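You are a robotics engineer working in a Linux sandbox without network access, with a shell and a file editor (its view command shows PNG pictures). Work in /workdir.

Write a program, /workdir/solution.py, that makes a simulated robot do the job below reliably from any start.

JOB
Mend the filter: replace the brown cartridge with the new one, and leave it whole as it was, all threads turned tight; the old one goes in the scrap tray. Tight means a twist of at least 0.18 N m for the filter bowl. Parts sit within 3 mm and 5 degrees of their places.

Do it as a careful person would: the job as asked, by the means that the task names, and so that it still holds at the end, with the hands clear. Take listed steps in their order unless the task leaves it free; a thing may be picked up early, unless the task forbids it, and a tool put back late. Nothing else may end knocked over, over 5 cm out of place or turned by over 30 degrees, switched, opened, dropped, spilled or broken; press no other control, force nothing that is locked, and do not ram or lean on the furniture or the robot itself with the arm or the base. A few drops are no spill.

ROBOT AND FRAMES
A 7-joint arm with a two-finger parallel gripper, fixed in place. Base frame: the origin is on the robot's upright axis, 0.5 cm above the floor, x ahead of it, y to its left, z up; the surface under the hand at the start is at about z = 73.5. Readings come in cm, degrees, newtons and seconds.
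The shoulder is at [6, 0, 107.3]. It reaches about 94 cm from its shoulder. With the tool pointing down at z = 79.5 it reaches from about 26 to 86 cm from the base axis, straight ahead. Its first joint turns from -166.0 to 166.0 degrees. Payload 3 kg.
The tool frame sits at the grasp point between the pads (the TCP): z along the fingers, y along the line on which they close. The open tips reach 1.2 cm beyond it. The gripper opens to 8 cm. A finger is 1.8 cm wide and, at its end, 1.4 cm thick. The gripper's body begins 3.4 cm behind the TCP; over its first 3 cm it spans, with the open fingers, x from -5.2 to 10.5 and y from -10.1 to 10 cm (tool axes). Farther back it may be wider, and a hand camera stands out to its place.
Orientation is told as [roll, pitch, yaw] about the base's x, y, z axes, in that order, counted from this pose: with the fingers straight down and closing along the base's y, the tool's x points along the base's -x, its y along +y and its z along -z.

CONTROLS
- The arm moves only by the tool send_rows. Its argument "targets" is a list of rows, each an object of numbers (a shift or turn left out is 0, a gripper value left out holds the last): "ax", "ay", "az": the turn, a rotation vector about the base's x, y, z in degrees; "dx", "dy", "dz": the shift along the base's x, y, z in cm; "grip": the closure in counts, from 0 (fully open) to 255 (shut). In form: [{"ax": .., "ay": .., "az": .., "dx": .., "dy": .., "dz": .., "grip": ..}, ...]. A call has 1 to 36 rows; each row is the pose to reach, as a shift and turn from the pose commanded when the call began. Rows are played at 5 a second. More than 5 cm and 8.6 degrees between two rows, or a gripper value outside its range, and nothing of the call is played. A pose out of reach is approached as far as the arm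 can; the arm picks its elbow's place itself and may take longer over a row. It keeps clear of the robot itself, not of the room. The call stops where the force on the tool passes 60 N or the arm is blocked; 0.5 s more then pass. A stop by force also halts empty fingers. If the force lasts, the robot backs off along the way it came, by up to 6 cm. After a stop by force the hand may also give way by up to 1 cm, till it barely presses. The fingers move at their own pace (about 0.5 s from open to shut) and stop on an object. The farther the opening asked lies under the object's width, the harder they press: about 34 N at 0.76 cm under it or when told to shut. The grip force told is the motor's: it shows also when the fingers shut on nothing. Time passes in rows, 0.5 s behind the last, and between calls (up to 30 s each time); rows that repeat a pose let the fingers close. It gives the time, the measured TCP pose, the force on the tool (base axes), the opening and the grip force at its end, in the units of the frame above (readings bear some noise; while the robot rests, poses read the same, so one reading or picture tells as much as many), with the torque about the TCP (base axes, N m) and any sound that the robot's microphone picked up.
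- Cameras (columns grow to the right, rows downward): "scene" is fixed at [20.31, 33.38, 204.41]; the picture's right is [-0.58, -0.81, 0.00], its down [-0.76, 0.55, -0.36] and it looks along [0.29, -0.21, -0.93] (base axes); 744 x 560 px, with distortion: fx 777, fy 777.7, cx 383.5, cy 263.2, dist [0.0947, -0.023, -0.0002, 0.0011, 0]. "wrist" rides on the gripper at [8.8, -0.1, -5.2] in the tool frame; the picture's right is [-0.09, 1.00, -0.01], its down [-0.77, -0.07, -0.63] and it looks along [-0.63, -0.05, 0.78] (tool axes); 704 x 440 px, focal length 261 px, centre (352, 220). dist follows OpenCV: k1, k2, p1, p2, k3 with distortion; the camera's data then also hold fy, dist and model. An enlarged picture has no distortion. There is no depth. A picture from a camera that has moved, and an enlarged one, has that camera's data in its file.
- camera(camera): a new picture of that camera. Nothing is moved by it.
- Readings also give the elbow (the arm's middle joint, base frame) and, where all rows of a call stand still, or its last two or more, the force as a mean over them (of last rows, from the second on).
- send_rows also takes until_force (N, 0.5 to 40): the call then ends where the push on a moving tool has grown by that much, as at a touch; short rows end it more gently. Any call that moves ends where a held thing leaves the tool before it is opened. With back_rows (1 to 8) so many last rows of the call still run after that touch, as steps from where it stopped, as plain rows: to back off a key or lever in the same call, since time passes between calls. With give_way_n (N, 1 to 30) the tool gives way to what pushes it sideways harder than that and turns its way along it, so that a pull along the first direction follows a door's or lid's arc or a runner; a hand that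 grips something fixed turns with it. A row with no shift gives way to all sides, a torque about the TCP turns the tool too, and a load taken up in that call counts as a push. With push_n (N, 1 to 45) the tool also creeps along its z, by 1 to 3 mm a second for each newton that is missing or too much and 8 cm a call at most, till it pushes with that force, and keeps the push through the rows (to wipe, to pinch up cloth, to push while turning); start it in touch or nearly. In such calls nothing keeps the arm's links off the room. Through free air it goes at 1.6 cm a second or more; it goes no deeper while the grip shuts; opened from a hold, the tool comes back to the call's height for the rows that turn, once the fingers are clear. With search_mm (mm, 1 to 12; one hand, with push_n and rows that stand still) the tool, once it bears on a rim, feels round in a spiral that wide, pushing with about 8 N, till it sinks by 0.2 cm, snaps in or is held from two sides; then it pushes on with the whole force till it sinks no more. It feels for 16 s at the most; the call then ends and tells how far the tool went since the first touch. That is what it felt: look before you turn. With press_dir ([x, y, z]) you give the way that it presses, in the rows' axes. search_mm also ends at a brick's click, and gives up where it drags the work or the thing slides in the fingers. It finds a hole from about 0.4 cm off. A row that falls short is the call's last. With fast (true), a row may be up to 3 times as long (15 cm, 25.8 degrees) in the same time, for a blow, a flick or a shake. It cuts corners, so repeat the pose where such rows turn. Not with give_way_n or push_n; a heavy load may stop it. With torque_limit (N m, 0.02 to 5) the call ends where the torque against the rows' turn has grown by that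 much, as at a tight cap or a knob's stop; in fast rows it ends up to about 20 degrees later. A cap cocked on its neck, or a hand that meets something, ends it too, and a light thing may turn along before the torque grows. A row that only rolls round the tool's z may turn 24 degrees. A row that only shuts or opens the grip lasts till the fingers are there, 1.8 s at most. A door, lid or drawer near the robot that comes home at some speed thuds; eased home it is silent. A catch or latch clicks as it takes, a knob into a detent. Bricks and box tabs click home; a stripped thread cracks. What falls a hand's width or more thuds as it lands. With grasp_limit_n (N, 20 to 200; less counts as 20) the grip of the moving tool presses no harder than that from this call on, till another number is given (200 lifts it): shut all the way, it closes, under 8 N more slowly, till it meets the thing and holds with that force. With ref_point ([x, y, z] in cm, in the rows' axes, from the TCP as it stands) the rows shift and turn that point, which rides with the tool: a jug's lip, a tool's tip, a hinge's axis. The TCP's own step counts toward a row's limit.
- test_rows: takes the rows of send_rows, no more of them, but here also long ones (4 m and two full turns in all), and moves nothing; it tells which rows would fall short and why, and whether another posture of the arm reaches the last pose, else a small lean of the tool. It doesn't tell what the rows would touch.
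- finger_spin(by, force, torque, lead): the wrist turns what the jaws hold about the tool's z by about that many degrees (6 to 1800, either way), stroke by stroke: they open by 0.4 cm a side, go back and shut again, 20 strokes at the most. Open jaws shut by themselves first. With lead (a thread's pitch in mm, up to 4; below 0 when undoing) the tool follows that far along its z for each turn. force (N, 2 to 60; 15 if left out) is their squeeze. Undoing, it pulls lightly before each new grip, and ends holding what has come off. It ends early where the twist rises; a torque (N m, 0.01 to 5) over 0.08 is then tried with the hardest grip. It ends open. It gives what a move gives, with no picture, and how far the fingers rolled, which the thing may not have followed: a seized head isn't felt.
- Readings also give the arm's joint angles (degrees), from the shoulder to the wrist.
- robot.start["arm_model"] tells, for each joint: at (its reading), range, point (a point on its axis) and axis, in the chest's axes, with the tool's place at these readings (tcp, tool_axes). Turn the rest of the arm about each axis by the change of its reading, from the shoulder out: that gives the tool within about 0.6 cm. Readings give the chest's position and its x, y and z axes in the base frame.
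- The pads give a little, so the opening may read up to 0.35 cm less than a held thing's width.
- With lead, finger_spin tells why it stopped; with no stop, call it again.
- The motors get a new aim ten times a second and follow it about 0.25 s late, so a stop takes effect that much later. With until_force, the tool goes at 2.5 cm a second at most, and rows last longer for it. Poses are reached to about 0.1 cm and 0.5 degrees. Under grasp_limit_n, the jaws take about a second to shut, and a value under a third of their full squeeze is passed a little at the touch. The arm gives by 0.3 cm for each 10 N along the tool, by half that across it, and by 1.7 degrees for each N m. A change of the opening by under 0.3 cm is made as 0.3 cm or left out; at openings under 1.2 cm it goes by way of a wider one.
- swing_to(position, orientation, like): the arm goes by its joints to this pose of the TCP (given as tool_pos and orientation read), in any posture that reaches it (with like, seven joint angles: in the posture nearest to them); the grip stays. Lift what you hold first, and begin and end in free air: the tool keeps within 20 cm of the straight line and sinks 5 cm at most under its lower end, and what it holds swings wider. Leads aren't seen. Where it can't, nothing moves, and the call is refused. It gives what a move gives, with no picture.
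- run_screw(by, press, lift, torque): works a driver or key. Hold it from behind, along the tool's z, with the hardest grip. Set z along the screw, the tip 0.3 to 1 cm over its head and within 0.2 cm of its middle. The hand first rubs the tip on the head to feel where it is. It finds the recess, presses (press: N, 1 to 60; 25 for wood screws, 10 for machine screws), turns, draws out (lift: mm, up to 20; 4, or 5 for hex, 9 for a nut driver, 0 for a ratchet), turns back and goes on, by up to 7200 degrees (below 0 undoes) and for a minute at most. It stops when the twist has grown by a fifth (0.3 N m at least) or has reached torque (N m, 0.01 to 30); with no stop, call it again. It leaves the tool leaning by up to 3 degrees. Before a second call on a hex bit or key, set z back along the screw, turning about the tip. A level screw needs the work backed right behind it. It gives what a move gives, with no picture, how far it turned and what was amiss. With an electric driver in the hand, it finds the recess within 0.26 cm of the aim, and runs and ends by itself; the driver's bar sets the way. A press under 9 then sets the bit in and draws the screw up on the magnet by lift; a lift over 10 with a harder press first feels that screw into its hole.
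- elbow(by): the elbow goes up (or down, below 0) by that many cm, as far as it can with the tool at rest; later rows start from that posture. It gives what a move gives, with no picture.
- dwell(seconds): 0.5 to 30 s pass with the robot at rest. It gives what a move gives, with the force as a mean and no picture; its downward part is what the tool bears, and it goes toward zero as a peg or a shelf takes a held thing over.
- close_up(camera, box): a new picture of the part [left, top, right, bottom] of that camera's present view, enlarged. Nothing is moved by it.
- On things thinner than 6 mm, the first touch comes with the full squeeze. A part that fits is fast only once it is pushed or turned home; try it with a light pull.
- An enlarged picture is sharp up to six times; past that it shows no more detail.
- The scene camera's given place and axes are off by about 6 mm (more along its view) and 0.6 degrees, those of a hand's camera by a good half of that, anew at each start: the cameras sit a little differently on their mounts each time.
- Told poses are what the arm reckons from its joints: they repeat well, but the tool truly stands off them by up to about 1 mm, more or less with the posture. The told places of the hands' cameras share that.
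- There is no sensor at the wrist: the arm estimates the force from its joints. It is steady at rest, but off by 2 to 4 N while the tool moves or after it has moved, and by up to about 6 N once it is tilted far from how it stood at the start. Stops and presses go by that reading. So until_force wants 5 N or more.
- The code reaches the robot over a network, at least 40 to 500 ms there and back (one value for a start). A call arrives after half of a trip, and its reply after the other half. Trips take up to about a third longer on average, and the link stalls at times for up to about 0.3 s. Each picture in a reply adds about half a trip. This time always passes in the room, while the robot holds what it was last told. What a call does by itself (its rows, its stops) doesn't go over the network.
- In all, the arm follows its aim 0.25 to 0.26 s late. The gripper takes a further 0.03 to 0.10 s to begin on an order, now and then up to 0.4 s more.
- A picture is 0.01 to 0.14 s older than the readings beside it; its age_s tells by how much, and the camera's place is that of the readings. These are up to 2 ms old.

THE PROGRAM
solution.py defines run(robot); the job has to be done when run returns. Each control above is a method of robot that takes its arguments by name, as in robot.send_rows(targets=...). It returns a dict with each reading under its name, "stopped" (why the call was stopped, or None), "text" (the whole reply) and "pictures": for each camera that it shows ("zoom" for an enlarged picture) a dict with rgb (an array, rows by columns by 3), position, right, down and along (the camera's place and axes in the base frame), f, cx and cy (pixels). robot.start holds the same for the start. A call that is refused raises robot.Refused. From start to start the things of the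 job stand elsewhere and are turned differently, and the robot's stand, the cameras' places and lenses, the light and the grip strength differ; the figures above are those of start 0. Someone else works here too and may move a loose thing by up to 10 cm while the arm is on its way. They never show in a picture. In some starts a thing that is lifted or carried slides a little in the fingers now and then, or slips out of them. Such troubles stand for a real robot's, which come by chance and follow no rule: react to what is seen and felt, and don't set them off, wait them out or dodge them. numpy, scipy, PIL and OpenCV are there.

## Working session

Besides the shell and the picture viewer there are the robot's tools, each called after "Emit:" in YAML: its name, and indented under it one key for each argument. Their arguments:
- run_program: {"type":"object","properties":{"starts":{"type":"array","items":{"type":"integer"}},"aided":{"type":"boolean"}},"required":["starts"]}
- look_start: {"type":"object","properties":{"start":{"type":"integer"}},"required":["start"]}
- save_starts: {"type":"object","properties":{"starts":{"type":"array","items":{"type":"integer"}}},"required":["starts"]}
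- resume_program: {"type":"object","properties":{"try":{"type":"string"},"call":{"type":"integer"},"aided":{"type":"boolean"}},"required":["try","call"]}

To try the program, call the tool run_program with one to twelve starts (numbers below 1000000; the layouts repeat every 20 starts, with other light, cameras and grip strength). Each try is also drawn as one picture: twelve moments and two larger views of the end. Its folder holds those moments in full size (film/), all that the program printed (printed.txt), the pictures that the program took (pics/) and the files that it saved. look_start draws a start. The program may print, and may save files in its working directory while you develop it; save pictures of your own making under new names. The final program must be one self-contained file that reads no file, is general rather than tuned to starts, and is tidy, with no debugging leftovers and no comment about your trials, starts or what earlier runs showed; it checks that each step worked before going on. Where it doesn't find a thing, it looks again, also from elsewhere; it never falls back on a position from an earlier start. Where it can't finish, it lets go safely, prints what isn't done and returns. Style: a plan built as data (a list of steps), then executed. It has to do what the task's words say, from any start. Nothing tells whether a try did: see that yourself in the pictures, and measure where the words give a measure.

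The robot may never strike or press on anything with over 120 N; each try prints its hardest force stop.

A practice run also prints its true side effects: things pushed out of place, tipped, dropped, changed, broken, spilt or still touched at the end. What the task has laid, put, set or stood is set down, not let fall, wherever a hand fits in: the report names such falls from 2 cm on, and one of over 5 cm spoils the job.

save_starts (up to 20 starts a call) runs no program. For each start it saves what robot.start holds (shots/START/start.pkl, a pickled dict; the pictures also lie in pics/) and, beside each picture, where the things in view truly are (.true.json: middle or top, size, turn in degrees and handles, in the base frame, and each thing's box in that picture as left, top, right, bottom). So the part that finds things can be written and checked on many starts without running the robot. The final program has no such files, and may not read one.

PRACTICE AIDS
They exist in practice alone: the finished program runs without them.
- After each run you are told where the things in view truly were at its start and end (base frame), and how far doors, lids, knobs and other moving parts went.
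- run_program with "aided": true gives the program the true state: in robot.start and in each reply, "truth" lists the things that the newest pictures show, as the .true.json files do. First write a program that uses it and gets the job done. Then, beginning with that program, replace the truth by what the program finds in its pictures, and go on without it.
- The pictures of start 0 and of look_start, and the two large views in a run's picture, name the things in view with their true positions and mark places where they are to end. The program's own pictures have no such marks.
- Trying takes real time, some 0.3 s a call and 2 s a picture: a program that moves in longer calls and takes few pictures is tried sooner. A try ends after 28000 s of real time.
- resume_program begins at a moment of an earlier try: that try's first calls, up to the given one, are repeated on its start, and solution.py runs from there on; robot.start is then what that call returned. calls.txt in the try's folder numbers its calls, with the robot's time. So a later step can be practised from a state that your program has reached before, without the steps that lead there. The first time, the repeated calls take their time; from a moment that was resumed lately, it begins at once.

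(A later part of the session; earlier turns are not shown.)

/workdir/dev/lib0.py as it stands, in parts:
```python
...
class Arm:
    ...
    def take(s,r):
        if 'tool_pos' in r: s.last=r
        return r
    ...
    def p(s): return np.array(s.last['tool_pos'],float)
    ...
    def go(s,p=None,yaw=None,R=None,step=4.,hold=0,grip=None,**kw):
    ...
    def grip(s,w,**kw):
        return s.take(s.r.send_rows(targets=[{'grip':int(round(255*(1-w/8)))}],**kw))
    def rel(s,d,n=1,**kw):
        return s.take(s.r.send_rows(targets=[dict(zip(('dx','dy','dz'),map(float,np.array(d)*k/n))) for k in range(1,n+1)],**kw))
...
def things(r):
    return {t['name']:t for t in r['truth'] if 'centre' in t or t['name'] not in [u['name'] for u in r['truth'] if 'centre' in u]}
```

Emit:
run_program:
  starts: [0,1,2,3,4,15]
  aided: true

```text
start 0: the program ran to its end; ended at 209 s after 142 calls; force stops 0; side effects: none; picture: runs/012_start0/film.png
truly, at the start (base frame, cm): new cartridge middle [70.5, -9.7, 77.0], turned -154.0 degrees; cartridge cover middle [64.8, 6.4, 84.6], turned -77.0 degrees; filter bowl middle [64.8, 6.4, 82.6], turned -77.0 degrees; brown cartridge middle [64.8, 6.4, 80.7], turned -77.0 degrees; scrap tray top [57.8, 31.0, 73.9], turned -89.0 degrees
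truly, at the end (base frame, cm): new cartridge middle [64.8, 6.4, 80.7], turned -153.0 degrees; cartridge cover middle [64.8, 6.4, 84.6], turned -74.0 degrees; filter bowl middle [49.0, -5.5, 78.9], turned -18.0 degrees; brown cartridge middle [57.7, 31.1, 77.4], turned -77.0 degrees; scrap tray top [57.8, 31.0, 73.9], turned -89.0 degrees; scrap tray middle [57.8, 31.0, 75.2], turned -89.0 degrees; leaflet middle [91.3, 4.0, 86.7], turned -86.0 degrees
 aske 
    {'name': 'cartridge cover', 'centre': [46.5, 14.6, 74.7], 'size': [4.2, 4.2, 2.3], 'yaw': -77.0, 'tilt': 0, 'foot_top_z': [73.5, 75.8]}
grip brown cartridge 146.9 [64.77, 6.38, 82.74] [-0.2, 0.3, 13.0] F [-1.7, 0.2, -1.3] T [-0.03, -0.17, 0.18] w 3.63 34.5  
lift 149.1 [64.86, 6.44, 94.51] [0.0, -0.1, 13.0] F [-1.1, 0.0, -2.0] T [-0.06, 0.1, 0.11] w 3.63 34.2  
set 155.6 [57.77, 31.05, 79.43] [-0.1, -0.1, 13.1] F [-0.7, 0.5, 0.3] T [0.0, -0.07, 0.03] w 3.63 34.3 stopped in row 8: the force on the tool changed by as much as was aske 
    {'name': 'brown cartridge', 'centre': [57.7, 31.1, 77.4], 'size': [3.6, 3.6, 7.0], 'yaw': -77.0, 'tilt': 0, 'foot_top_z': [73.9, 80.9]}
grip new cartridge 169.1 [70.4, -9.71, 79.09] [-0.2, 0.0, 13.0] F [-1.4, 1.7, -0.5] T [-0.27, -0.06, 0.15] w 3.53 34.2  
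in 177.7 [64.8, 6.27, 82.8] [0.0, -0.4, 12.9] F [-2.1, 0.1, 0.9] T [-0.09, 0.07, 0.19] w 3.5 33.5 stopped in row 12: the force on the tool changed by as much as was ask 
    {'name': 'new cartridge', 'centre': [64.8, 6.4, 80.7], 'size': [3.6, 3.6, 7.0], 'yaw': -153.0, 'tilt': 0, 'foot_top_z': [77.2, 84.2]}
grip cartridge cover 187.0 [46.53, 14.59, 75.72] [0.0, 0.0, 13.4] F [-1.3, 0.5, 1.5] T [0.03, -0.07, 0.13] w 1.18 34.0  
on 195.1 [64.67, 6.27, 85.65] [0.0, 0.2, 12.9] F [-1.6, 1.6, 0.3] T [-0.18, 0.03, 0.12] w 1.18 34.1 stopped in row 9: the force on the tool changed by as much as was aske 
    {'name': 'cartridge cover', 'centre': [64.8, 6.4, 84.6], 'size': [4.2, 4.2, 2.3], 'yaw': -74.0, 'tilt': 0, 'foot_top_z': [83.4, 85.8]}
grip filter bowl 203.5 [49.09, -5.46, 83.96] [0.0, 0.0, 13.0] F [-1.4, 1.8, 1.0] T [-0.19, -0.11, -0.07] w 3.13 34.4  
!!SLID 204.7 filter bowl [-0.16 -0.07 -7.21] 0 0.0
!! 204.7 ['stopped in row 4: the held thing left the tool; the commanded pose is now the measured one']
time_s: 204.7
tool_pos: [49.1, -5.44, 91.17]
orientation: [-0.1, -0.1, 13.0]
ft_force: [-1.0, 0.1, 0.8]
torque: [-0.04, -0.11, 0.12]
gripper_width: 0.0
grip_force: 17.3
joint angles: [-39.1, -3.7, 32.3, 149.5, 3.4, 33.5, -22.7]
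elbow: [12.62, 0.3, 139.3]
joints allow a turn about the tool's z of: [140.0, -180.0]
chest position: [-0.0, 0.01, 107.28]
chest axes: [[1.0, 0.0, 0.0001], [0.0, 1.0, -0.0001], [-0.0001, 0.0001, 1.0]]
stopped in row 4: the held thing left the tool; the commanded pose is now the measured one
{'name': 'filter bowl', 'centre': [49.0, -5.5, 78.9], 'size': [5.3, 5.3, 10.8], 'yaw': -18.0, 'tilt': 0, 'foot_top_z': [73.5, 84.3]}
STOP lost filter bowl

start 1: the program ran to its end; ended at 153 s after 100 calls; force stops 0; side effects: none; picture: runs/012_start1/film.png
truly, at the start (base frame, cm): new cartridge middle [49.5, -44.3, 78.1], turned -69.0 degrees; cartridge cover middle [58.4, -24.1, 86.2], turned -104.0 degrees; filter bowl middle [58.4, -24.1, 84.2], turned -104.0 degrees; brown cartridge middle [58.4, -24.1, 82.1], turned -104.0 degrees; scrap tray top [61.7, 0.4, 74.8], turned -117.0 degrees
truly, at the end (base frame, cm): new cartridge middle [49.5, -44.3, 78.1], turned -69.0 degrees; cartridge cover middle [43.9, -8.0, 75.6], turned -103.0 degrees; filter bowl middle [39.2, -27.6, 80.1], turned 151.0 degrees; brown cartridge middle [58.4, -24.1, 82.1], turned -103.0 degrees; scrap tray top [61.7, 0.4, 74.8], turned -117.0 degrees; leaflet middle [82.0, -39.9, 87.4], turned -108.0 degrees; scrap tray middle [61.7, 0.4, 76.2], turned -117.0 degrees
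 3: the force on the tool changed by as much as was aske 
pull6 95.2 [58.35, -24.14, 90.53] [0.3, -0.1, 80.8] F [-3.4, 0.7, -1.2] T [-0.28, 0.1, 0.09] w 3.25 61.1 stopped in row 3: the force on the tool changed by as much as was aske 
pull7 106.8 [58.41, -24.06, 91.25] [-0.1, 0.0, 80.7] F [-0.6, 2.3, -2.8] T [-0.23, -0.05, -0.03] w 3.25 61.0  
set 117.5 [39.02, -27.54, 85.42] [0.1, -0.1, -14.0] F [0.0, 2.7, -1.0] T [-0.28, 0.05, 0.05] w 3.25 60.9 stopped in row 8: the force on the tool changed by as much as was aske 
    {'name': 'filter bowl', 'centre': [39.2, -27.6, 80.1], 'size': [5.7, 5.7, 11.6], 'yaw': 151.0, 'tilt': 0, 'foot_top_z': [74.3, 85.9]}
grip cartridge cover 125.4 [58.4, -24.09, 87.44] [0.0, -0.3, -14.1] F [0.8, 4.0, 3.5] T [-0.23, 0.13, 0.04] w 1.24 61.3  
   came along: 0.5
tilt 128.9 [58.58, -23.53, 87.85] [-14.8, -0.2, -13.9] F [0.5, 3.7, -1.0] T [-0.41, 0.13, 0.01] w 1.24 61.3  
    {'name': 'brown cartridge', 'centre': [58.4, -24.2, 82.1], 'size': [3.9, 3.9, 7.5], 'yaw': -104.0, 'tilt': 0, 'foot_top_z': [78.3, 85.8]}
set 138.2 [43.82, -8.06, 76.8] [0.1, 0.0, -13.8] F [-0.6, 3.8, -0.2] T [-0.24, 0.19, 0.13] w 1.24 60.8 stopped in row 8: the force on the tool changed by as much as was aske 
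    {'name': 'cartridge cover', 'centre': [43.9, -8.0, 75.6], 'size': [4.5, 4.5, 2.5], 'yaw': -103.0, 'tilt': 0, 'foot_top_z': [74.3, 76.8]}
grip brown cartridge 147.1 [58.36, -24.13, 84.38] [0.2, -0.2, -14.2] F [-0.8, 1.3, 1.3] T [-0.3, 0.1, 0.24] w 3.88 61.2  
!!SLID 148.8 brown cartridge [-0.07  0.06 -8.32] 0 0.0
!! 148.8 ['stopped in row 7: the held thing left the tool; the commanded pose is now the measured one']
lift 148.8 [58.43, -24.16, 92.7] [-0.2, 0.0, -13.7] F [0.2, 1.8, -1.0] T [-0.13, 0.15, -0.12] w 0.0 44.1 stopped in row 7: the held thing left the tool; the commanded pose is  
time_s: 148.8
tool_pos: [58.43, -24.16, 92.7]
orientation: [-0.2, 0.0, -13.7]
ft_force: [0.2, 1.8, -1.0]
torque: [-0.13, 0.15, -0.12]
gripper_width: 0.0
grip_force: 44.1
joint angles: [-22.4, 15.6, -2.4, 120.8, 0.6, 43.5, -11.4]
elbow: [21.1, -6.6, 135.51]
joints allow a turn about the tool's z of: [160.0, -230.0]
chest position: [-0.01, 0.02, 107.3]
chest axes: [[1.0, 0.0, 0.0], [0.0, 1.0, 0.0], [0.0, 0.0, 1.0]]
stopped in row 7: the held thing left the tool; the commanded pose is now the measured one
{'name': 'brown cartridge', 'centre': [58.4, -24.1, 82.1], 'size': [3.9, 3.9, 7.5], 'yaw': -103.0, 'tilt': 0, 'foot_top_z': [78.3, 85.8]}
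STOP lost brown cartridge

start 2: the program ran to its end; ended at 305 s after 197 calls; force stops 1, the hardest at 64 N; side effects: none; picture: runs/012_start2/film.png
truly, at the start (base frame, cm): new cartridge middle [67.5, 19.5, 78.2], turned -11.0 degrees; cartridge cover middle [60.3, 43.8, 85.8], turned -50.0 degrees; filter bowl middle [60.3, 43.8, 83.9], turned -50.0 degrees; brown cartridge middle [60.3, 43.8, 81.9], turned -50.0 degrees; scrap tray top [43.0, 61.1, 75.1], turned -59.0 degrees
truly, at the end (base frame, cm): new cartridge middle [60.3, 43.8, 81.9], turned -12.0 degrees; cartridge cover middle [60.3, 43.8, 85.8], turned -38.0 degrees; filter bowl middle [60.3, 43.8, 83.9], turned 78.0 degrees; brown cartridge middle [43.1, 61.2, 78.6], turned -50.0 degrees; scrap tray top [43.0, 61.1, 75.1], turned -59.0 degrees; leaflet middle [77.5, 59.2, 87.0], turned -51.0 degrees; scrap tray middle [43.0, 61.1, 76.5], turned -59.0 degrees
ge cover', 'centre': [51.3, 23.2, 75.9], 'size': [4.2, 4.2, 2.3], 'yaw': -50.0, 'tilt': 0, 'foot_top_z': [74.7, 77.0]}
grip brown cartridge 154.8 [60.38, 43.69, 83.93] [-0.1, 0.2, 40.1] F [0.4, 2.9, 1.3] T [-0.26, 0.09, -0.02] w 3.63 67.2  
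lift 157.0 [60.26, 43.82, 95.63] [-0.1, 0.2, 40.1] F [1.0, 1.4, -0.6] T [-0.06, 0.14, 0.0] w 3.63 66.6  
set 163.8 [43.13, 61.12, 80.62] [0.1, -0.1, 39.9] F [0.0, 1.8, -0.7] T [-0.19, 0.01, -0.1] w 3.63 67.1 stopped in row 9: the force on the tool changed by as much as was aske 
    {'name': 'brown cartridge', 'centre': [43.1, 61.2, 78.6], 'size': [3.6, 3.6, 7.0], 'yaw': -50.0, 'tilt': 0, 'foot_top_z': [75.1, 82.1]}
grip new cartridge 177.8 [67.48, 19.55, 80.26] [-0.1, 0.1, 40.1] F [-0.8, 3.3, 0.3] T [-0.36, 0.02, 0.04] w 3.55 66.2  
in 186.5 [60.39, 43.88, 83.99] [0.1, 0.0, 40.0] F [0.3, -0.5, -0.6] T [-0.07, 0.11, -0.04] w 3.55 67.1 stopped in row 11: the force on the tool changed by as much as was ask 
    {'name': 'new cartridge', 'centre': [60.3, 43.8, 81.9], 'size': [3.6, 3.6, 7.0], 'yaw': -11.0, 'tilt': 0, 'foot_top_z': [78.4, 85.4]}
grip cartridge cover 195.4 [51.28, 23.19, 77.01] [0.0, -0.4, 39.9] F [-0.7, 0.3, 2.0] T [-0.19, -0.18, -0.11] w 1.15 66.6  
on 204.3 [60.25, 43.72, 86.97] [-0.2, 0.0, 40.0] F [0.1, 1.8, -0.5] T [-0.23, -0.02, -0.02] w 1.15 67.0 stopped in row 10: the force on the tool changed by as much as was ask 
    {'name': 'cartridge cover', 'centre': [60.3, 43.8, 85.8], 'size': [4.2, 4.2, 2.3], 'yaw': -38.0, 'tilt': 0, 'foot_top_z': [84.6, 87.0]}
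grip filter bowl 213.1 [41.46, 38.44, 85.15] [0.2, 0.0, 40.4] F [0.4, 1.7, 1.1] T [-0.29, 0.07, -0.01] w 3.03 67.0  
on 222.6 [60.36, 43.8, 89.84] [0.0, 0.0, 40.0] F [-0.5, 0.4, 0.9] T [-0.05, -0.17, 0.06] w 3.03 67.3 stopped in row 21: the force on the tool changed by as much as was ask 
    {'name': 'filter bowl', 'centre': [60.3, 43.8, 84.8], 'size': [5.3, 5.3, 10.8], 'yaw': -155.0, 'tilt': 0, 'foot_top_z': [79.4, 90.2]}
turn6 295.0 [60.39, 43.88, 89.12] [-0.1, -0.2, 75.0] F [0.7, 4.1, -0.8] T [-0.33, -0.07, -0.08] w 3.07 64.5 stopped in row 10: the torque grew by the amount asked; the commanded  
0.19 82.0; 0.14 81.0; 0.13 79.0; 0.23 78.0; 0.63 78.0; 0.44 78.0; 0.46 78.0; 0.67 78.0; 
    {'name': 'filter bowl', 'centre': [60.3, 43.8, 83.9], 'size': [5.3, 5.3, 10.8], 'yaw': 78.0, 'tilt': 0, 'foot_top_z': [78.5, 89.2]} {'name': 'filter bowl', 'centre': [60.3, 43.8, 83.9], 'size': [5.3, 5.3, 10.8], 'yaw': -50.0, 'tilt': 0, 'foot_top_z': [78.5, 89.2]}

start 3: the program ran to its end; ended at 322 s after 187 calls; force stops 0; side effects: none; picture: runs/012_start3/film.png
truly, at the start (base frame, cm): new cartridge middle [82.5, 7.2, 77.9], turned -119.0 degrees; cartridge cover middle [74.5, 24.0, 86.7], turned -55.0 degrees; filter bowl middle [74.5, 24.0, 84.4], turned -55.0 degrees; brown cartridge middle [74.5, 24.0, 82.2], turned -55.0 degrees; scrap tray top [62.8, 42.9, 74.3], turned -39.0 degrees
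truly, at the end (base frame, cm): new cartridge middle [74.5, 24.0, 82.2], turned -119.0 degrees; cartridge cover middle [74.5, 24.0, 86.7], turned -55.0 degrees; filter bowl middle [74.5, 24.0, 84.4], turned -85.0 degrees; brown cartridge middle [62.7, 43.0, 78.3], turned -56.0 degrees; scrap tray top [62.8, 42.9, 74.3], turned -39.0 degrees; leaflet middle [94.3, 33.4, 87.1], turned -59.0 degrees; scrap tray middle [62.8, 42.9, 75.6], turned -39.0 degrees
as much as was aske 
    {'name': 'cartridge cover', 'centre': [63.9, 4.4, 75.3], 'size': [4.9, 4.9, 2.7], 'yaw': -56.0, 'tilt': 0, 'foot_top_z': [73.9, 76.6]}
grip brown cartridge 156.9 [74.63, 24.01, 84.8] [-0.1, -0.2, 35.0] F [-0.7, -0.3, 0.3] T [0.07, 0.13, 0.04] w 4.16 59.1  
lift 159.1 [74.48, 23.97, 94.85] [0.0, 0.4, 34.9] F [-1.5, 0.2, -0.6] T [-0.04, -0.19, -0.12] w 4.16 59.6  
set 166.4 [62.79, 42.97, 80.94] [0.0, -0.1, 34.7] F [-2.0, -0.7, 2.1] T [0.03, -0.14, 0.16] w 4.16 58.5 stopped in row 8: the force on the tool changed by as much as was aske 
    {'name': 'brown cartridge', 'centre': [62.7, 43.0, 78.3], 'size': [4.2, 4.2, 8.0], 'yaw': -56.0, 'tilt': 0, 'foot_top_z': [74.3, 82.3]}
grip new cartridge 182.3 [82.44, 7.15, 80.49] [0.0, -0.2, 34.7] F [-0.2, -0.8, 0.7] T [0.09, -0.04, -0.11] w 4.16 59.2  
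in 192.3 [74.44, 23.88, 84.73] [0.0, -0.1, 34.7] F [-1.0, -0.4, 1.4] T [0.03, 0.0, -0.01] w 4.16 59.0 stopped in row 12: the force on the tool changed by as much as was ask 
    {'name': 'new cartridge', 'centre': [74.5, 24.0, 82.2], 'size': [4.2, 4.2, 8.0], 'yaw': -119.0, 'tilt': 0, 'foot_top_z': [78.2, 86.2]}
grip cartridge cover 203.7 [63.85, 4.43, 76.49] [0.1, 0.1, 34.6] F [-0.2, -0.9, 1.7] T [0.11, -0.07, -0.01] w 1.36 59.2  
on 212.5 [74.57, 24.04, 87.92] [-0.1, -0.1, 35.1] F [-2.2, 0.0, 1.1] T [-0.18, 0.0, 0.05] w 1.36 59.3 stopped in row 10: the force on the tool changed by as much as was ask 
    {'name': 'cartridge cover', 'centre': [74.5, 24.0, 86.7], 'size': [4.9, 4.9, 2.7], 'yaw': -55.0, 'tilt': 0, 'foot_top_z': [85.3, 88.0]}
grip filter bowl 222.6 [55.09, 20.32, 85.92] [0.4, 0.2, 35.0] F [-1.0, -0.5, 1.3] T [0.01, -0.07, 0.03] w 3.48 59.1  
on 234.1 [74.44, 23.95, 91.31] [0.0, 0.0, 35.0] F [-0.5, -0.1, 0.2] T [0.09, 0.09, -0.05] w 3.48 58.8 stopped in row 24: the force on the tool changed by as much as was ask 
    {'name': 'filter bowl', 'centre': [74.5, 24.0, 85.5], 'size': [6.1, 6.1, 12.4], 'yaw': 20.0, 'tilt': 0, 'foot_top_z': [79.3, 91.7]}
turn6 313.2 [74.54, 24.05, 90.5] [-0.1, 0.0, 59.5] F [-0.9, 0.3, -0.7] T [0.04, -0.13, 0.03] w 3.52 59.5 stopped in row 10: the torque grew by the amount asked; the commanded  
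0.05 -82.0; 0.08 -84.0; 0.24 -85.0; 1.22 -85.0; 
    {'name': 'filter bowl', 'centre': [74.5, 24.0, 84.4], 'size': [6.1, 6.1, 12.4], 'yaw': -85.0, 'tilt': 0, 'foot_top_z': [78.2, 90.6]} {'name': 'filter bowl', 'centre': [74.5, 24.0, 84.4], 'size': [6.1, 6.1, 12.4], 'yaw': -55.0, 'tilt': 0, 'foot_top_z': [78.2, 90.6]}

start 4: the program ran to its end; ended at 328 s after 210 calls; force stops 1, the hardest at 73 N; side effects: none; picture: runs/012_start4/film.png
truly, at the start (base frame, cm): new cartridge middle [74.0, 31.4, 77.7], turned 158.0 degrees; cartridge cover middle [62.8, 30.8, 86.0], turned -58.0 degrees; filter bowl middle [62.8, 30.8, 83.8], turned -58.0 degrees; brown cartridge middle [62.8, 30.8, 81.7], turned -58.0 degrees; scrap tray top [51.8, 51.1, 74.3], turned -56.0 degrees
truly, at the end (base frame, cm): new cartridge middle [62.8, 30.8, 81.7], turned 156.0 degrees; cartridge cover middle [62.8, 30.9, 86.0], turned -59.0 degrees; filter bowl middle [62.8, 30.8, 84.7], turned -45.0 degrees; brown cartridge middle [51.8, 51.2, 78.1], turned -58.0 degrees; scrap tray top [51.8, 51.1, 74.3], turned -56.0 degrees; leaflet middle [91.5, 38.4, 87.4], turned -54.0 degrees; scrap tray middle [51.8, 51.1, 75.7], turned -56.0 degrees
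': 'cartridge cover', 'centre': [43.0, 32.7, 75.1], 'size': [4.6, 4.6, 2.5], 'yaw': -58.0, 'tilt': 0, 'foot_top_z': [73.9, 76.4]}
grip brown cartridge 137.8 [62.85, 30.83, 84.12] [-0.2, -0.1, 32.1] F [-1.5, 0.7, 1.0] T [-0.02, -0.21, -0.08] w 3.95 50.8  
lift 140.0 [62.85, 30.77, 94.86] [0.1, 0.1, 31.8] F [-0.8, 1.0, -2.1] T [-0.04, -0.29, -0.21] w 3.95 50.4  
set 146.4 [51.82, 51.18, 80.49] [0.1, 0.0, 32.2] F [-0.2, 0.5, 1.0] T [-0.12, -0.27, -0.01] w 3.95 50.8 stopped in row 9: the force on the tool changed by as much as was aske 
    {'name': 'brown cartridge', 'centre': [51.8, 51.2, 78.1], 'size': [4.0, 4.0, 7.6], 'yaw': -58.0, 'tilt': 0, 'foot_top_z': [74.3, 81.9]}
grip new cartridge 159.1 [74.03, 31.38, 80.19] [0.0, -0.1, 31.9] F [-0.3, 0.8, 0.3] T [-0.05, 0.15, 0.03] w 3.92 51.1  
in 166.9 [62.88, 30.8, 84.23] [0.0, 0.3, 31.8] F [-1.8, 0.5, 1.3] T [-0.02, -0.32, -0.06] w 3.92 51.0 stopped in row 11: the force on the tool changed by as much as was ask 
    {'name': 'new cartridge', 'centre': [62.8, 30.8, 81.7], 'size': [4.0, 4.0, 7.6], 'yaw': 158.0, 'tilt': 0, 'foot_top_z': [77.9, 85.5]}
grip cartridge cover 175.7 [42.98, 32.64, 76.27] [0.1, 0.0, 31.9] F [-1.2, 1.1, 1.0] T [0.01, -0.22, 0.1] w 1.29 50.9  
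on 183.7 [62.79, 30.79, 87.14] [0.2, -0.1, 32.1] F [-1.5, 0.8, 1.3] T [-0.05, -0.18, -0.08] w 1.29 50.7 stopped in row 10: the force on the tool changed by as much as was ask 
    {'name': 'cartridge cover', 'centre': [62.8, 30.9, 86.0], 'size': [4.6, 4.6, 2.5], 'yaw': -57.0, 'tilt': 0, 'foot_top_z': [84.7, 87.2]}
grip filter bowl 191.8 [51.84, 14.52, 85.26] [0.2, -0.3, 32.1] F [-0.9, -0.2, 2.0] T [-0.1, -0.01, -0.11] w 3.39 50.8  
on 202.1 [62.86, 30.74, 90.24] [0.1, 0.1, 32.1] F [-1.5, 1.1, 1.3] T [-0.03, -0.3, 0.07] w 3.39 50.7 stopped in row 23: the force on the tool changed by as much as was ask 
    {'name': 'filter bowl', 'centre': [62.8, 30.8, 84.7], 'size': [5.8, 5.8, 11.8], 'yaw': -3.0, 'tilt': 0, 'foot_top_z': [78.9, 90.6]}
turn9 313.9 [62.85, 30.78, 90.1] [0.0, 0.0, -46.8] F [-0.2, 0.5, 1.2] T [0.04, 0.01, 0.11] w 4.76 0.0  
0.11 -45.0; 0.05 -44.0; -0.02 -45.0; -0.05 -45.0; -0.09 -45.0; -0.1 -45.0; -0.09 -45.0; -0.04 -45.0; -0.05 -45.0; 0.0 -45.0; 0.03 -45.0; 0.01 -45.0; 
    {'name': 'filter bowl', 'centre': [62.8, 30.8, 84.7], 'size': [5.8, 5.8, 11.8], 'yaw': -45.0, 'tilt': 0, 'foot_top_z': [78.8, 90.6]} {'name': 'filter bowl', 'centre': [62.8, 30.8, 83.8], 'size': [5.8, 5.8, 11.8], 'yaw': -58.0, 'tilt': 0, 'foot_top_z': [78.0, 89.7]}

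start 15: the program ran to its end; ended at 174 s after 114 calls; force stops 0; side effects: none; picture: runs/012_start15/film.png
truly, at the start (base frame, cm): new cartridge middle [76.1, 41.3, 77.1], turned 136.0 degrees; cartridge cover middle [70.9, 34.0, 85.4], turned -49.0 degrees; filter bowl middle [70.9, 34.0, 83.3], turned -49.0 degrees; brown cartridge middle [70.9, 34.0, 81.1], turned -49.0 degrees; scrap tray top [53.1, 51.1, 73.7], turned -50.0 degrees
truly, at the end (base frame, cm): new cartridge middle [82.4, 38.4, 77.1], turned 135.0 degrees; filter bowl middle [62.6, 16.3, 79.2], turned 40.0 degrees; brown cartridge middle [53.0, 51.1, 77.5], turned -48.0 degrees; scrap tray top [53.1, 51.1, 73.7], turned -50.0 degrees; leaflet middle [83.3, 60.7, 86.3], turned -48.0 degrees; scrap tray middle [53.1, 51.1, 75.1], turned -50.0 degrees
7  
set 110.2 [62.63, 16.18, 84.73] [-0.2, 0.1, 40.9] F [-0.8, -0.6, 1.8] T [0.02, 0.14, 0.04] w 3.4 31.5 stopped in row 9: the force on the tool changed by as much as was aske 
    {'name': 'filter bowl', 'centre': [62.6, 16.3, 79.2], 'size': [5.8, 5.8, 11.8], 'yaw': 40.0, 'tilt': 0, 'foot_top_z': [73.3, 85.1]}
grip cartridge cover 118.6 [70.91, 33.91, 86.5] [0.0, 0.1, 40.9] F [-0.9, 0.4, -2.4] T [-0.07, 0.06, 0.01] w 1.31 31.1  
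   came along: 0.5999999999999943
tilt 123.1 [70.47, 34.36, 86.96] [-15.1, 0.3, 41.1] F [0.4, -1.1, 0.1] T [0.2, 0.17, 0.07] w 1.31 30.8  
    {'name': 'brown cartridge', 'centre': [70.9, 34.0, 81.1], 'size': [4.0, 4.0, 7.6], 'yaw': -48.0, 'tilt': 0, 'foot_top_z': [77.3, 85.0]}
set 133.4 [49.48, 31.22, 75.68] [-0.1, 0.1, 41.1] F [0.4, -0.7, -0.8] T [0.04, 0.16, 0.01] w 1.31 31.5 stopped in row 8: the force on the tool changed by as much as was aske 
    {'name': 'cartridge cover', 'centre': [49.4, 31.3, 74.5], 'size': [4.6, 4.6, 2.5], 'yaw': -48.0, 'tilt': 0, 'foot_top_z': [73.3, 75.8]}
grip brown cartridge 144.5 [70.89, 33.94, 83.56] [-0.1, 0.1, 41.1] F [0.4, -0.7, -1.3] T [0.15, 0.25, 0.05] w 3.97 30.5  
lift 146.7 [70.87, 34.02, 94.3] [-0.1, -0.1, 41.1] F [2.5, 0.8, -1.1] T [0.11, 0.35, -0.14] w 3.97 30.9  
set 153.4 [53.09, 51.03, 79.92] [-0.1, -0.1, 41.1] F [1.4, -0.4, 1.7] T [0.09, 0.2, 0.0] w 3.97 30.9 stopped in row 9: the force on the tool changed by as much as was aske 
    {'name': 'brown cartridge', 'centre': [53.0, 51.1, 77.5], 'size': [4.0, 4.0, 7.6], 'yaw': -48.0, 'tilt': 0, 'foot_top_z': [73.7, 81.3]}
!!MOVED 166.9 new cartridge [76.1, 41.3, 77.1] [82.4, 38.4, 77.1] 0
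grip new cartridge 168.1 [75.64, 40.87, 85.2] [-0.2, 0.0, 41.1] F [0.9, -0.9, 1.2] T [0.13, 0.21, -0.01] w 0.0 24.4  
!!SLID 169.7 new cartridge [ 0.2  -0.16 -7.26] 0 0.0
time_s: 169.7
tool_pos: [75.43, 40.76, 92.51]
orientation: [0.3, -0.1, 41.1]
ft_force: [-1.2, 0.3, -0.3]
torque: [0.06, 0.02, -0.28]
gripper_width: 0.0
grip_force: 24.7
joint angles: [31.3, 70.6, -3.5, 27.0, 3.6, 82.4, -11.4]
elbow: [34.11, 16.51, 109.98]
out of reach, approached as far as the arm can: row 5 (row 5: the arm is stretched; short by 1.9 cm and 0.0 degrees)
joints allow a turn about the tool's z of: [130.0, -200.0]
chest position: [-0.0, -0.0, 107.29]
chest axes: [[1.0, 0.0, 0.0], [0.0, 1.0, 0.0], [0.0, 0.0, 1.0]]
{'name': 'new cartridge', 'centre': [82.4, 38.4, 77.1], 'size': [4.0, 4.0, 7.6], 'yaw': 135.0, 'tilt': 0, 'foot_top_z': [73.3, 80.9]}
STOP lost new cartridge
```

```bash
cd /workdir; grep -E '!!|STOP|came along|^touch|^top|pull' runs/01[2-9]*/printed.txt | cut -c6-170
```

```text
012_start0/printed.txt:touch 25.5 [64.83, 6.4, 89.22] [0.0, -0.1, -63.7] F [-2.3, 0.8, 0.6] T [-0.18, -0.08, 0.08] w 0.0 26.6 stopped in row 11: the force on the too
012_start0/printed.txt:top 88.0
012_start0/printed.txt:pull5 90.1 [64.8, 6.18, 88.55] [-0.4, -0.3, 111.5] F [-1.6, -3.0, -0.1] T [0.0, -0.08, 0.05] w 3.13 34.0 stopped in row 3: the force on the to
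012_start0/printed.txt:pull6 101.8 [64.81, 6.31, 89.25] [0.2, -0.2, 111.6] F [-1.5, 1.0, -2.3] T [-0.09, -0.04, 0.03] w 3.13 34.0  
012_start0/printed.txt:   came along: 0.7000000000000028
012_start0/printed.txt:!!SLID 204.7 filter bowl [-0.16 -0.07 -7.21] 0 0.0
012_start0/printed.txt:!! 204.7 ['stopped in row 4: the held thing left the tool; the commanded pose is now the measured one']
012_start0/printed.txt:STOP lost filter bowl
012_start1/printed.txt:touch 21.4 [58.44, -24.09, 91.15] [-0.1, 0.2, -94.4] F [0.0, 1.8, 1.3] T [-0.15, 0.06, 0.3] w 0.0 41.7 stopped in row 11: the force on the too
012_start1/printed.txt:top 89.9
012_start1/printed.txt:pull5 84.1 [58.33, -24.18, 90.38] [0.4, -0.1, 80.8] F [-0.1, 1.4, -0.5] T [-0.33, 0.35, 0.03] w 3.25 60.5 stopped in row 3: the force on the t
012_start1/printed.txt:pull6 95.2 [58.35, -24.14, 90.53] [0.3, -0.1, 80.8] F [-3.4, 0.7, -1.2] T [-0.28, 0.1, 0.09] w 3.25 61.1 stopped in row 3: the force on the to
012_start1/printed.txt:pull7 106.8 [58.41, -24.06, 91.25] [-0.1, 0.0, 80.7] F [-0.6, 2.3, -2.8] T [-0.23, -0.05, -0.03] w 3.25 61.0  
012_start1/printed.txt:   came along: 0.5
012_start1/printed.txt:!!SLID 148.8 brown cartridge [-0.07  0.06 -8.32] 0 0.0
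012_start1/printed.txt:!! 148.8 ['stopped in row 7: the held thing left the tool; the commanded pose is now the measured one']
012_start1/printed.txt:STOP lost brown cartridge
012_start15/printed.txt:touch 23.8 [70.86, 34.05, 90.26] [0.1, 0.0, -42.1] F [0.0, -0.1, 1.7] T [-0.04, 0.18, -0.03] w 0.0 23.2 stopped in row 12: the force on the t
012_start15/printed.txt:top 89.2
012_start15/printed.txt:pull5 87.1 [70.92, 33.95, 89.64] [-0.1, -0.1, 133.1] F [-0.9, 1.0, -1.1] T [-0.1, 0.22, -0.06] w 3.4 31.3 stopped in row 3: the force on the 
012_start15/printed.txt:pull6 99.0 [70.93, 33.94, 90.47] [0.0, 0.2, 132.7] F [0.1, 1.0, -0.5] T [-0.08, 0.05, 0.03] w 3.4 30.7  
012_start15/printed.txt:   came along: 0.5999999999999943
012_start15/printed.txt:!!MOVED 166.9 new cartridge [76.1, 41.3, 77.1] [82.4, 38.4, 77.1] 0
012_start15/printed.txt:!!SLID 169.7 new cartridge [ 0.2  -0.16 -7.26] 0 0.0
012_start15/printed.txt:STOP lost new cartridge
012_start2/printed.txt:touch 24.1 [60.23, 43.86, 90.46] [0.1, 0.0, -31.1] F [-0.8, 1.8, 1.9] T [-0.28, -0.07, -0.07] w 0.0 41.1 stopped in row 11: the force on the t
012_start2/printed.txt:top 89.2
012_start2/printed.txt:pull5 87.7 [60.4, 43.75, 89.76] [0.2, 0.0, 144.6] F [0.8, 2.5, -0.5] T [-0.14, -0.01, 0.0] w 3.03 66.9 stopped in row 3: the force on the tool
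012_start2/printed.txt:pull6 98.9 [60.36, 43.74, 90.37] [0.0, 0.0, 144.0] F [-0.7, 1.1, -2.1] T [-0.09, -0.15, -0.15] w 3.03 66.6  
012_start2/printed.txt:pull7 111.2 [60.33, 43.72, 90.54] [0.0, -0.2, 144.4] F [-0.4, 0.9, -1.3] T [-0.16, -0.07, -0.14] w 3.03 66.9  
012_start2/printed.txt:!!SLID 116.2 filter bowl [-0.09 -0.01 -0.22] 0 3.03
012_start2/printed.txt:!!SLID 118.1 filter bowl [-0.05  0.08 -0.38] 0 3.0
012_start2/printed.txt:   came along: 0.6999999999999886
012_start3/printed.txt:touch 28.3 [74.51, 23.99, 91.86] [0.0, -0.3, -50.8] F [-2.6, -0.8, 2.3] T [0.07, -0.2, -0.19] w 0.0 45.1 stopped in row 11: the force on the t
012_start3/printed.txt:top 90.6
012_start3/printed.txt:pull5 96.3 [74.48, 23.98, 91.08] [-0.2, -0.1, 124.8] F [-1.6, -0.7, -1.6] T [-0.06, 0.03, -0.04] w 3.48 59.1 stopped in row 3: the force on th
012_start3/printed.txt:pull6 109.0 [74.48, 23.96, 91.85] [0.1, -0.1, 124.5] F [-0.6, 0.5, -1.8] T [0.06, -0.14, -0.04] w 3.48 58.8  
012_start3/printed.txt:   came along: 0.7999999999999972
012_start4/printed.txt:touch 21.8 [62.8, 30.78, 90.95] [0.0, 0.1, -41.4] F [0.1, -0.2, 1.1] T [-0.01, -0.1, -0.05] w 0.0 38.3 stopped in row 10: the force on the too
012_start4/printed.txt:top 89.7
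012_start4/printed.txt:pull5 84.8 [62.93, 30.7, 90.19] [0.1, 0.2, 133.9] F [1.6, 0.9, -0.1] T [-0.15, -0.31, -0.05] w 3.39 51.2 stopped in row 3: the force on the to
012_start4/printed.txt:pull6 96.3 [62.81, 30.84, 90.92] [-0.1, 0.1, 133.6] F [-1.3, 0.9, -0.7] T [-0.1, -0.28, -0.18] w 3.39 51.2  
012_start4/printed.txt:   came along: 0.5999999999999943
```

```bash
cd /workdir; sed -n '135,200p' runs/012_start4/calls.txt | tr '\n' ';' | sed 's/ s send_rows//g'; echo; sed -n '45,70p' runs/012_start2/calls.txt | tr '\n' ';'| sed 's/ s send_rows//g'; ls runs/012_start4/film; head -12 runs/012_start2/printed.txt | cut -c1-150 | tail -7
```

```text
135 188.6;136 188.7 s close_up;137 190.7;138 191.8;139 194.2;140 195.8;141 196.8;142 196.8 s close_up;143 202.1;144 204.2;145 205.6;146 208.2;147 209.0;148 210.5;149 216.6;150 218.0;151 220.2;152 221.0;153 222.4;154 227.4;155 228.8;156 231.0;157 231.8;158 233.2;159 238.2;160 239.6;161 241.8;162 242.5;163 244.0;164 249.0;165 250.4;166 252.6;167 253.3;168 254.3;169 259.3;170 260.6;171 262.8;172 263.6;173 264.6;174 269.5;175 271.4;176 273.5;177 274.3;178 275.8;179 281.5;180 283.4;181 285.7;182 286.5;183 287.5;184 292.4;185 294.4;186 296.6;187 297.4;188 298.4;189 303.3;190 305.2;191 307.3;192 308.1;193 308.9;194 313.9;195 314.6;196 315.4;197 316.2;198 316.9;199 317.7;200 318.5;
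45 77.0;46 79.1;47 79.9;48 81.4;49 86.4;50 87.7;51 88.7;52 91.0;53 91.8;54 92.8;55 97.8;56 98.9;57 99.9;58 102.1;59 103.6;60 105.1;61 110.0;62 111.2;63 112.8;64 116.2;65 116.3 s close_up;66 118.1;67 120.0;68 122.3;69 123.3;70 124.5;00_0s.png
01_15s.png
02_43s.png
03_64s.png
04_85s.png
05_110s.png
06_131s.png
07_158s.png
08_188s.png
09_229s.png
10_292s.png
11_328s.png
    [79.3, 90.1] -49.0
pull5 87.7 [60.4, 43.75, 89.76] [0.2, 0.0, 144.6] F [0.8, 2.5, -0.5] T [-0.14, -0.01, 0.0] w 3.03 66.9 stopped in row 3: the force on the tool changed
pull6 98.9 [60.36, 43.74, 90.37] [0.0, 0.0, 144.0] F [-0.7, 1.1, -2.1] T [-0.09, -0.15, -0.15] w 3.03 66.6  
pull7 111.2 [60.33, 43.72, 90.54] [0.0, -0.2, 144.4] F [-0.4, 0.9, -1.3] T [-0.16, -0.07, -0.14] w 3.03 66.9  
!!SLID 116.2 filter bowl [-0.09 -0.01 -0.22] 0 3.03
!!SLID 118.1 filter bowl [-0.05  0.08 -0.38] 0 3.0
set 122.3 [41.46, 38.37, 85.69] [-0.1, 0.0, 39.8] F [1.0, 0.3, 1.0] T [-0.06, 0.13, 0.12] w 3.0 65.6 stopped in row 9: the force on the tool changed b
```

View /workdir/runs/012_start4/film.png

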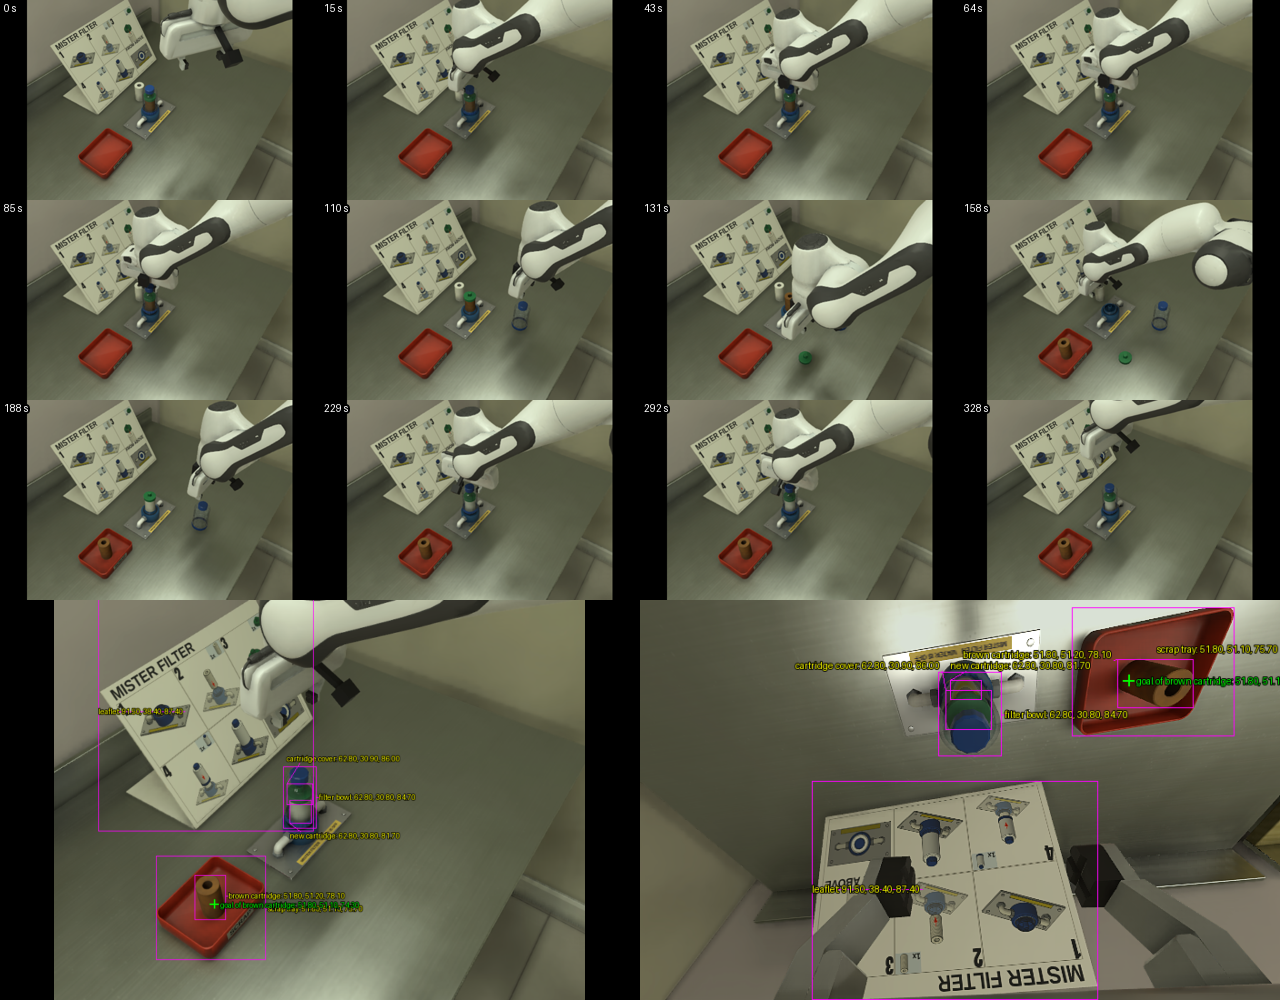

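```bash
cd /workdir; cat > dev/e7.py <<'EOF'
def run(robot):
    A=Arm(robot); x,y=62.8,30.8; B='filter bowl'
    f=open('log.txt','w')
    def L(tag):
        r=A.last; t=things(r).get(B)
        print(tag,r['time_s'],r['tool_pos'],r['orientation'],'F',r['ft_force'],'T',r['torque'][2],r['gripper_width'],r['grip_force'],(r['stopped'] or '')[:90],'|',t and (t['centre'],t['tilt'],t['yaw']),file=f,flush=True)
    yaw=np.degrees(np.arctan2(y,x-6))
    A.take(robot.send_rows(targets=[{'az':-7.5*(i+1)} for i in range(8)],push_n=5,torque_limit=0.4)); L('first')
    for k in range(10):
        z=A.p[2]
        A.grip(5.5)
        a=(yaw+105-A.yaw)%360; m=int(np.ceil(abs(a)/23))
        A.take(robot.send_rows(targets=[{'az':a*(i+1)/m} for i in range(m)]))
        A.go([x,y,z],yaw+105)
        A.grip(0); L('grip')
        A.take(robot.send_rows(targets=[{'az':-8.18*(i+1),'dz':-0.3*8.18*(i+1)/360} for i in range(22)],torque_limit=0.45)); L('turn')
        if A.last['stopped']: break
EOF
cat dev/lib0.py dev/e7.py > solution.py
```

```text
(no output)
```

Emit:
resume_program:
  try: "012_start4"
  call: 143
  aided: true

```text
start 4: the program ran to its end; ended at 314 s after 51 calls; force stops 1, the hardest at 80 N; side effects: fl bowl is still touched; picture: runs/013_start4/film.png
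truly, at the start (base frame, cm): new cartridge middle [74.0, 31.4, 77.7], turned 158.0 degrees; cartridge cover middle [62.8, 30.8, 86.0], turned -58.0 degrees; filter bowl middle [62.8, 30.8, 83.8], turned -58.0 degrees; brown cartridge middle [62.8, 30.8, 81.7], turned -58.0 degrees; scrap tray top [51.8, 51.1, 74.3], turned -56.0 degrees
truly, at the end (base frame, cm): new cartridge middle [62.8, 30.8, 81.7], turned 158.0 degrees; cartridge cover middle [62.8, 30.9, 86.0], turned -57.0 degrees; filter bowl middle [62.8, 30.8, 84.6], turned -140.0 degrees; brown cartridge middle [51.8, 51.2, 78.1], turned -58.0 degrees; scrap tray top [51.8, 51.1, 74.3], turned -56.0 degrees; scrap tray middle [51.8, 51.1, 75.7], turned -56.0 degrees; leaflet middle [91.5, 38.4, 87.4], turned -54.0 degrees
```

```bash
cd /workdir; d=$(ls -d runs/* | tail -1); cat $d/log.txt; cat > dev/e7.py <<'EOF'
def run(robot):
    A=Arm(robot); x,y=60.3,43.8; B='filter bowl'
    def L(tag):
        r=A.last; t=things(r).get(B)
        print(tag,r['time_s'],r['tool_pos'],r['orientation'],'F',r['ft_force'],'T',r['torque'][2],r['gripper_width'],r['grip_force'],(r['stopped'] or '')[:200],'|',t and (t['centre'],t['tilt'],t['yaw']))
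    yaw=np.degrees(np.arctan2(y,x-6)); z=89.2-0.4+7*0.15
    L('start')
    A.grip(5.5); L('open'); a=yaw-75-A.yaw; a=-((-a)%360); m=int(np.ceil(abs(a)/23))
    A.take(robot.send_rows(targets=[{'az':a*(i+1)/m} for i in range(m)])); L('back')
    A.go([x,y,z],yaw-75,step=1); L('fix')
    A.grip(0); L('grip')
    A.take(robot.send_rows(targets=[{'az':8.18*(i+1),'dz':0.3*8.18*(i+1)/360} for i in range(22)])); L('turn')
    A.rel([0,0,0.6],n=3,until_force=8); L('pull'); print(A.last['text'][-100:])
EOF
cat dev/lib0.py dev/e7.py > solution.py
```

```text
first 204.2 [62.85, 30.79, 90.21] [0.1, 0.0, -27.9] F [1.8, 2.5, 4.5] T 0.06 3.39 51.1  | ([62.8, 30.8, 84.7], 0, -63.0)
grip 210.3 [62.83, 30.75, 90.36] [0.5, -0.1, 133.2] F [-1.4, -3.0, 9.5] T -0.04 3.33 51.2  | ([62.8, 30.8, 84.7], 0, 87.0)
turn 216.4 [62.87, 30.76, 90.2] [0.5, -0.1, -47.2] F [-0.1, -0.5, 8.0] T 0.07 3.3 51.5  | ([62.8, 30.8, 84.6], 0, -93.0)
grip 222.3 [62.85, 30.84, 90.29] [-0.2, -0.3, 133.0] F [-2.1, 0.2, 7.6] T 0.0 3.39 50.8  | ([62.8, 30.9, 84.7], 0, 71.0)
turn 227.2 [62.92, 30.73, 90.15] [-0.1, -0.4, -46.9] F [3.8, -0.7, 6.7] T -0.09 3.39 50.7  | ([62.8, 30.8, 84.6], 0, -109.0)
grip 232.5 [62.81, 30.84, 90.15] [-0.1, 0.0, 133.2] F [-1.9, 0.3, 6.2] T -0.03 3.33 51.3  | ([62.8, 30.8, 84.7], 0, 56.0)
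turn 238.3 [62.94, 30.69, 89.98] [0.0, -0.1, -46.6] F [2.5, -1.5, 6.1] T -0.1 3.33 51.0  | ([62.8, 30.8, 84.6], 0, -124.0)
grip 244.3 [62.84, 30.82, 90.13] [0.1, -0.1, 133.5] F [-5.0, -1.4, 11.7] T 0.08 3.39 51.1  | ([62.8, 30.8, 84.7], 0, 46.0)
turn 249.3 [62.93, 30.71, 89.98] [0.0, -0.2, -46.4] F [-2.4, -0.8, 11.8] T 0.12 3.39 50.5  | ([62.8, 30.8, 84.6], 0, -134.0)
grip 254.6 [62.84, 30.82, 90.14] [0.1, 0.1, 133.2] F [-6.1, -3.6, 18.7] T 0.14 3.39 50.7  | ([62.8, 30.8, 84.7], 0, 44.0)
turn 259.6 [62.93, 30.74, 89.97] [0.1, 0.0, -46.7] F [-4.1, -2.9, 17.4] T -0.03 3.39 51.3  | ([62.8, 30.8, 84.6], 0, -136.0)
grip 265.4 [62.88, 30.76, 90.13] [0.1, -0.1, 133.5] F [-6.6, -5.0, 23.8] T 0.06 3.39 50.5  | ([62.8, 30.8, 84.7], 0, 44.0)
turn 270.4 [62.88, 30.77, 89.96] [0.0, -0.3, -46.5] F [-3.8, -3.0, 21.9] T -0.01 3.39 51.1  | ([62.8, 30.8, 84.6], 0, -136.0)
grip 276.7 [62.87, 30.78, 90.12] [0.0, 0.0, 133.2] F [-4.0, -9.0, 28.8] T 0.05 3.39 51.1  | ([62.8, 30.8, 84.7], 0, 42.0)
turn 281.7 [62.91, 30.76, 89.95] [0.0, -0.2, -46.7] F [-3.7, -8.4, 28.1] T -0.05 3.39 51.4  | ([62.8, 30.8, 84.6], 0, -138.0)
grip 287.3 [62.85, 30.76, 90.11] [0.0, 0.0, 133.2] F [-2.7, -0.9, 5.0] T 0.13 4.2 0.1 stopped in row 1: the force on the tool passed its limit at 80 N (the readings are from af | ([62.8, 30.8, 84.7], 0, 42.0)
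turn 292.3 [62.82, 30.78, 89.97] [0.0, 0.0, -46.6] F [-1.0, 0.3, 4.5] T -0.06 4.23 0.1  | ([62.8, 30.8, 84.6], 0, -136.0)
grip 297.7 [62.86, 30.79, 90.11] [0.0, 0.0, 133.3] F [-0.8, 1.0, 8.2] T -0.03 3.39 51.0  | ([62.8, 30.8, 84.7], 0, 43.0)
turn 302.7 [62.88, 30.74, 89.95] [0.0, -0.1, -46.6] F [-1.5, -0.8, 9.0] T 0.11 3.39 50.9  | ([62.8, 30.8, 84.6], 0, -137.0)
grip 308.5 [62.86, 30.76, 90.12] [0.1, 0.0, 133.3] F [-0.2, -2.0, 13.6] T -0.08 3.39 51.5  | ([62.8, 30.8, 84.7], 0, 40.0)
turn 314.2 [62.89, 30.77, 89.96] [0.0, -0.2, -46.8] F [-1.7, -3.6, 14.2] T 0.08 3.39 52.1  | ([62.8, 30.8, 84.6], 0, -140.0)
```

Emit:
resume_program:
  try: "012_start2"
  call: 56
  aided: true

```text
start 2: the program ran to its end; ended at 111 s after 6 calls; force stops 1, the hardest at 64 N; side effects: fl bowl is still touched; picture: runs/014_start2/film.png
truly, at the start (base frame, cm): new cartridge middle [67.5, 19.5, 78.2], turned -11.0 degrees; cartridge cover middle [60.3, 43.8, 85.8], turned -50.0 degrees; filter bowl middle [60.3, 43.8, 83.9], turned -50.0 degrees; brown cartridge middle [60.3, 43.8, 81.9], turned -50.0 degrees; scrap tray top [43.0, 61.1, 75.1], turned -59.0 degrees
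truly, at the end (base frame, cm): new cartridge middle [67.5, 19.5, 78.2], turned -11.0 degrees; cartridge cover middle [60.3, 43.8, 85.8], turned -50.0 degrees; filter bowl middle [60.3, 43.7, 85.5], turned -52.0 degrees; brown cartridge middle [60.3, 43.8, 81.9], turned -50.0 degrees; scrap tray top [43.0, 61.1, 75.1], turned -59.0 degrees; leaflet middle [77.5, 59.2, 87.0], turned -51.0 degrees; scrap tray middle [43.0, 61.1, 76.5], turned -59.0 degrees
start 98.9 [60.35, 43.74, 90.34] [0.0, 0.0, 144.0] F [-0.7, 1.1, -2.1] T -0.15 3.03 67.4  | ([60.4, 43.7, 85.1], 0, 131.0)
open 99.9 [60.37, 43.75, 90.47] [-0.1, 0.0, 144.0] F [-1.2, 1.3, -0.7] T -0.14 5.51 0.1  | ([60.3, 43.8, 84.8], 0, 129.0)
back 102.1 [60.35, 43.86, 90.4] [-0.2, -0.2, -36.8] F [-0.2, 1.8, -0.2] T 0.06 5.51 0.1  | ([60.3, 43.8, 84.8], 0, 129.0)
fix 102.8 [60.25, 43.7, 89.95] [0.1, 0.0, -35.4] F [-0.7, 2.2, 0.8] T 0.01 5.51 0.0  | ([60.3, 43.8, 84.8], 0, 129.0)
grip 104.3 [60.25, 43.7, 89.86] [0.1, 0.0, -35.4] F [-0.7, 1.8, 0.6] T -0.04 3.03 66.6  | ([60.3, 43.7, 84.8], 0, 129.0)
turn 109.3 [60.31, 43.7, 90.01] [0.0, 0.0, 144.4] F [-0.6, 1.7, -0.2] T -0.02 3.03 67.0  | ([60.3, 43.7, 84.9], 1, -51.0)
pull 110.5 [60.27, 43.7, 90.61] [0.0, 0.1, 144.3] F [-0.3, 2.1, -1.6] T -0.09 3.03 66.6  | ([60.3, 43.7, 85.5], 0, -52.0)
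chest axes: [[1.0, 0.0, 0.0], [0.0, 1.0, 0.0], [0.0, 0.0, 1.0]]
stops so far: 1, the hardest at 64 N
```

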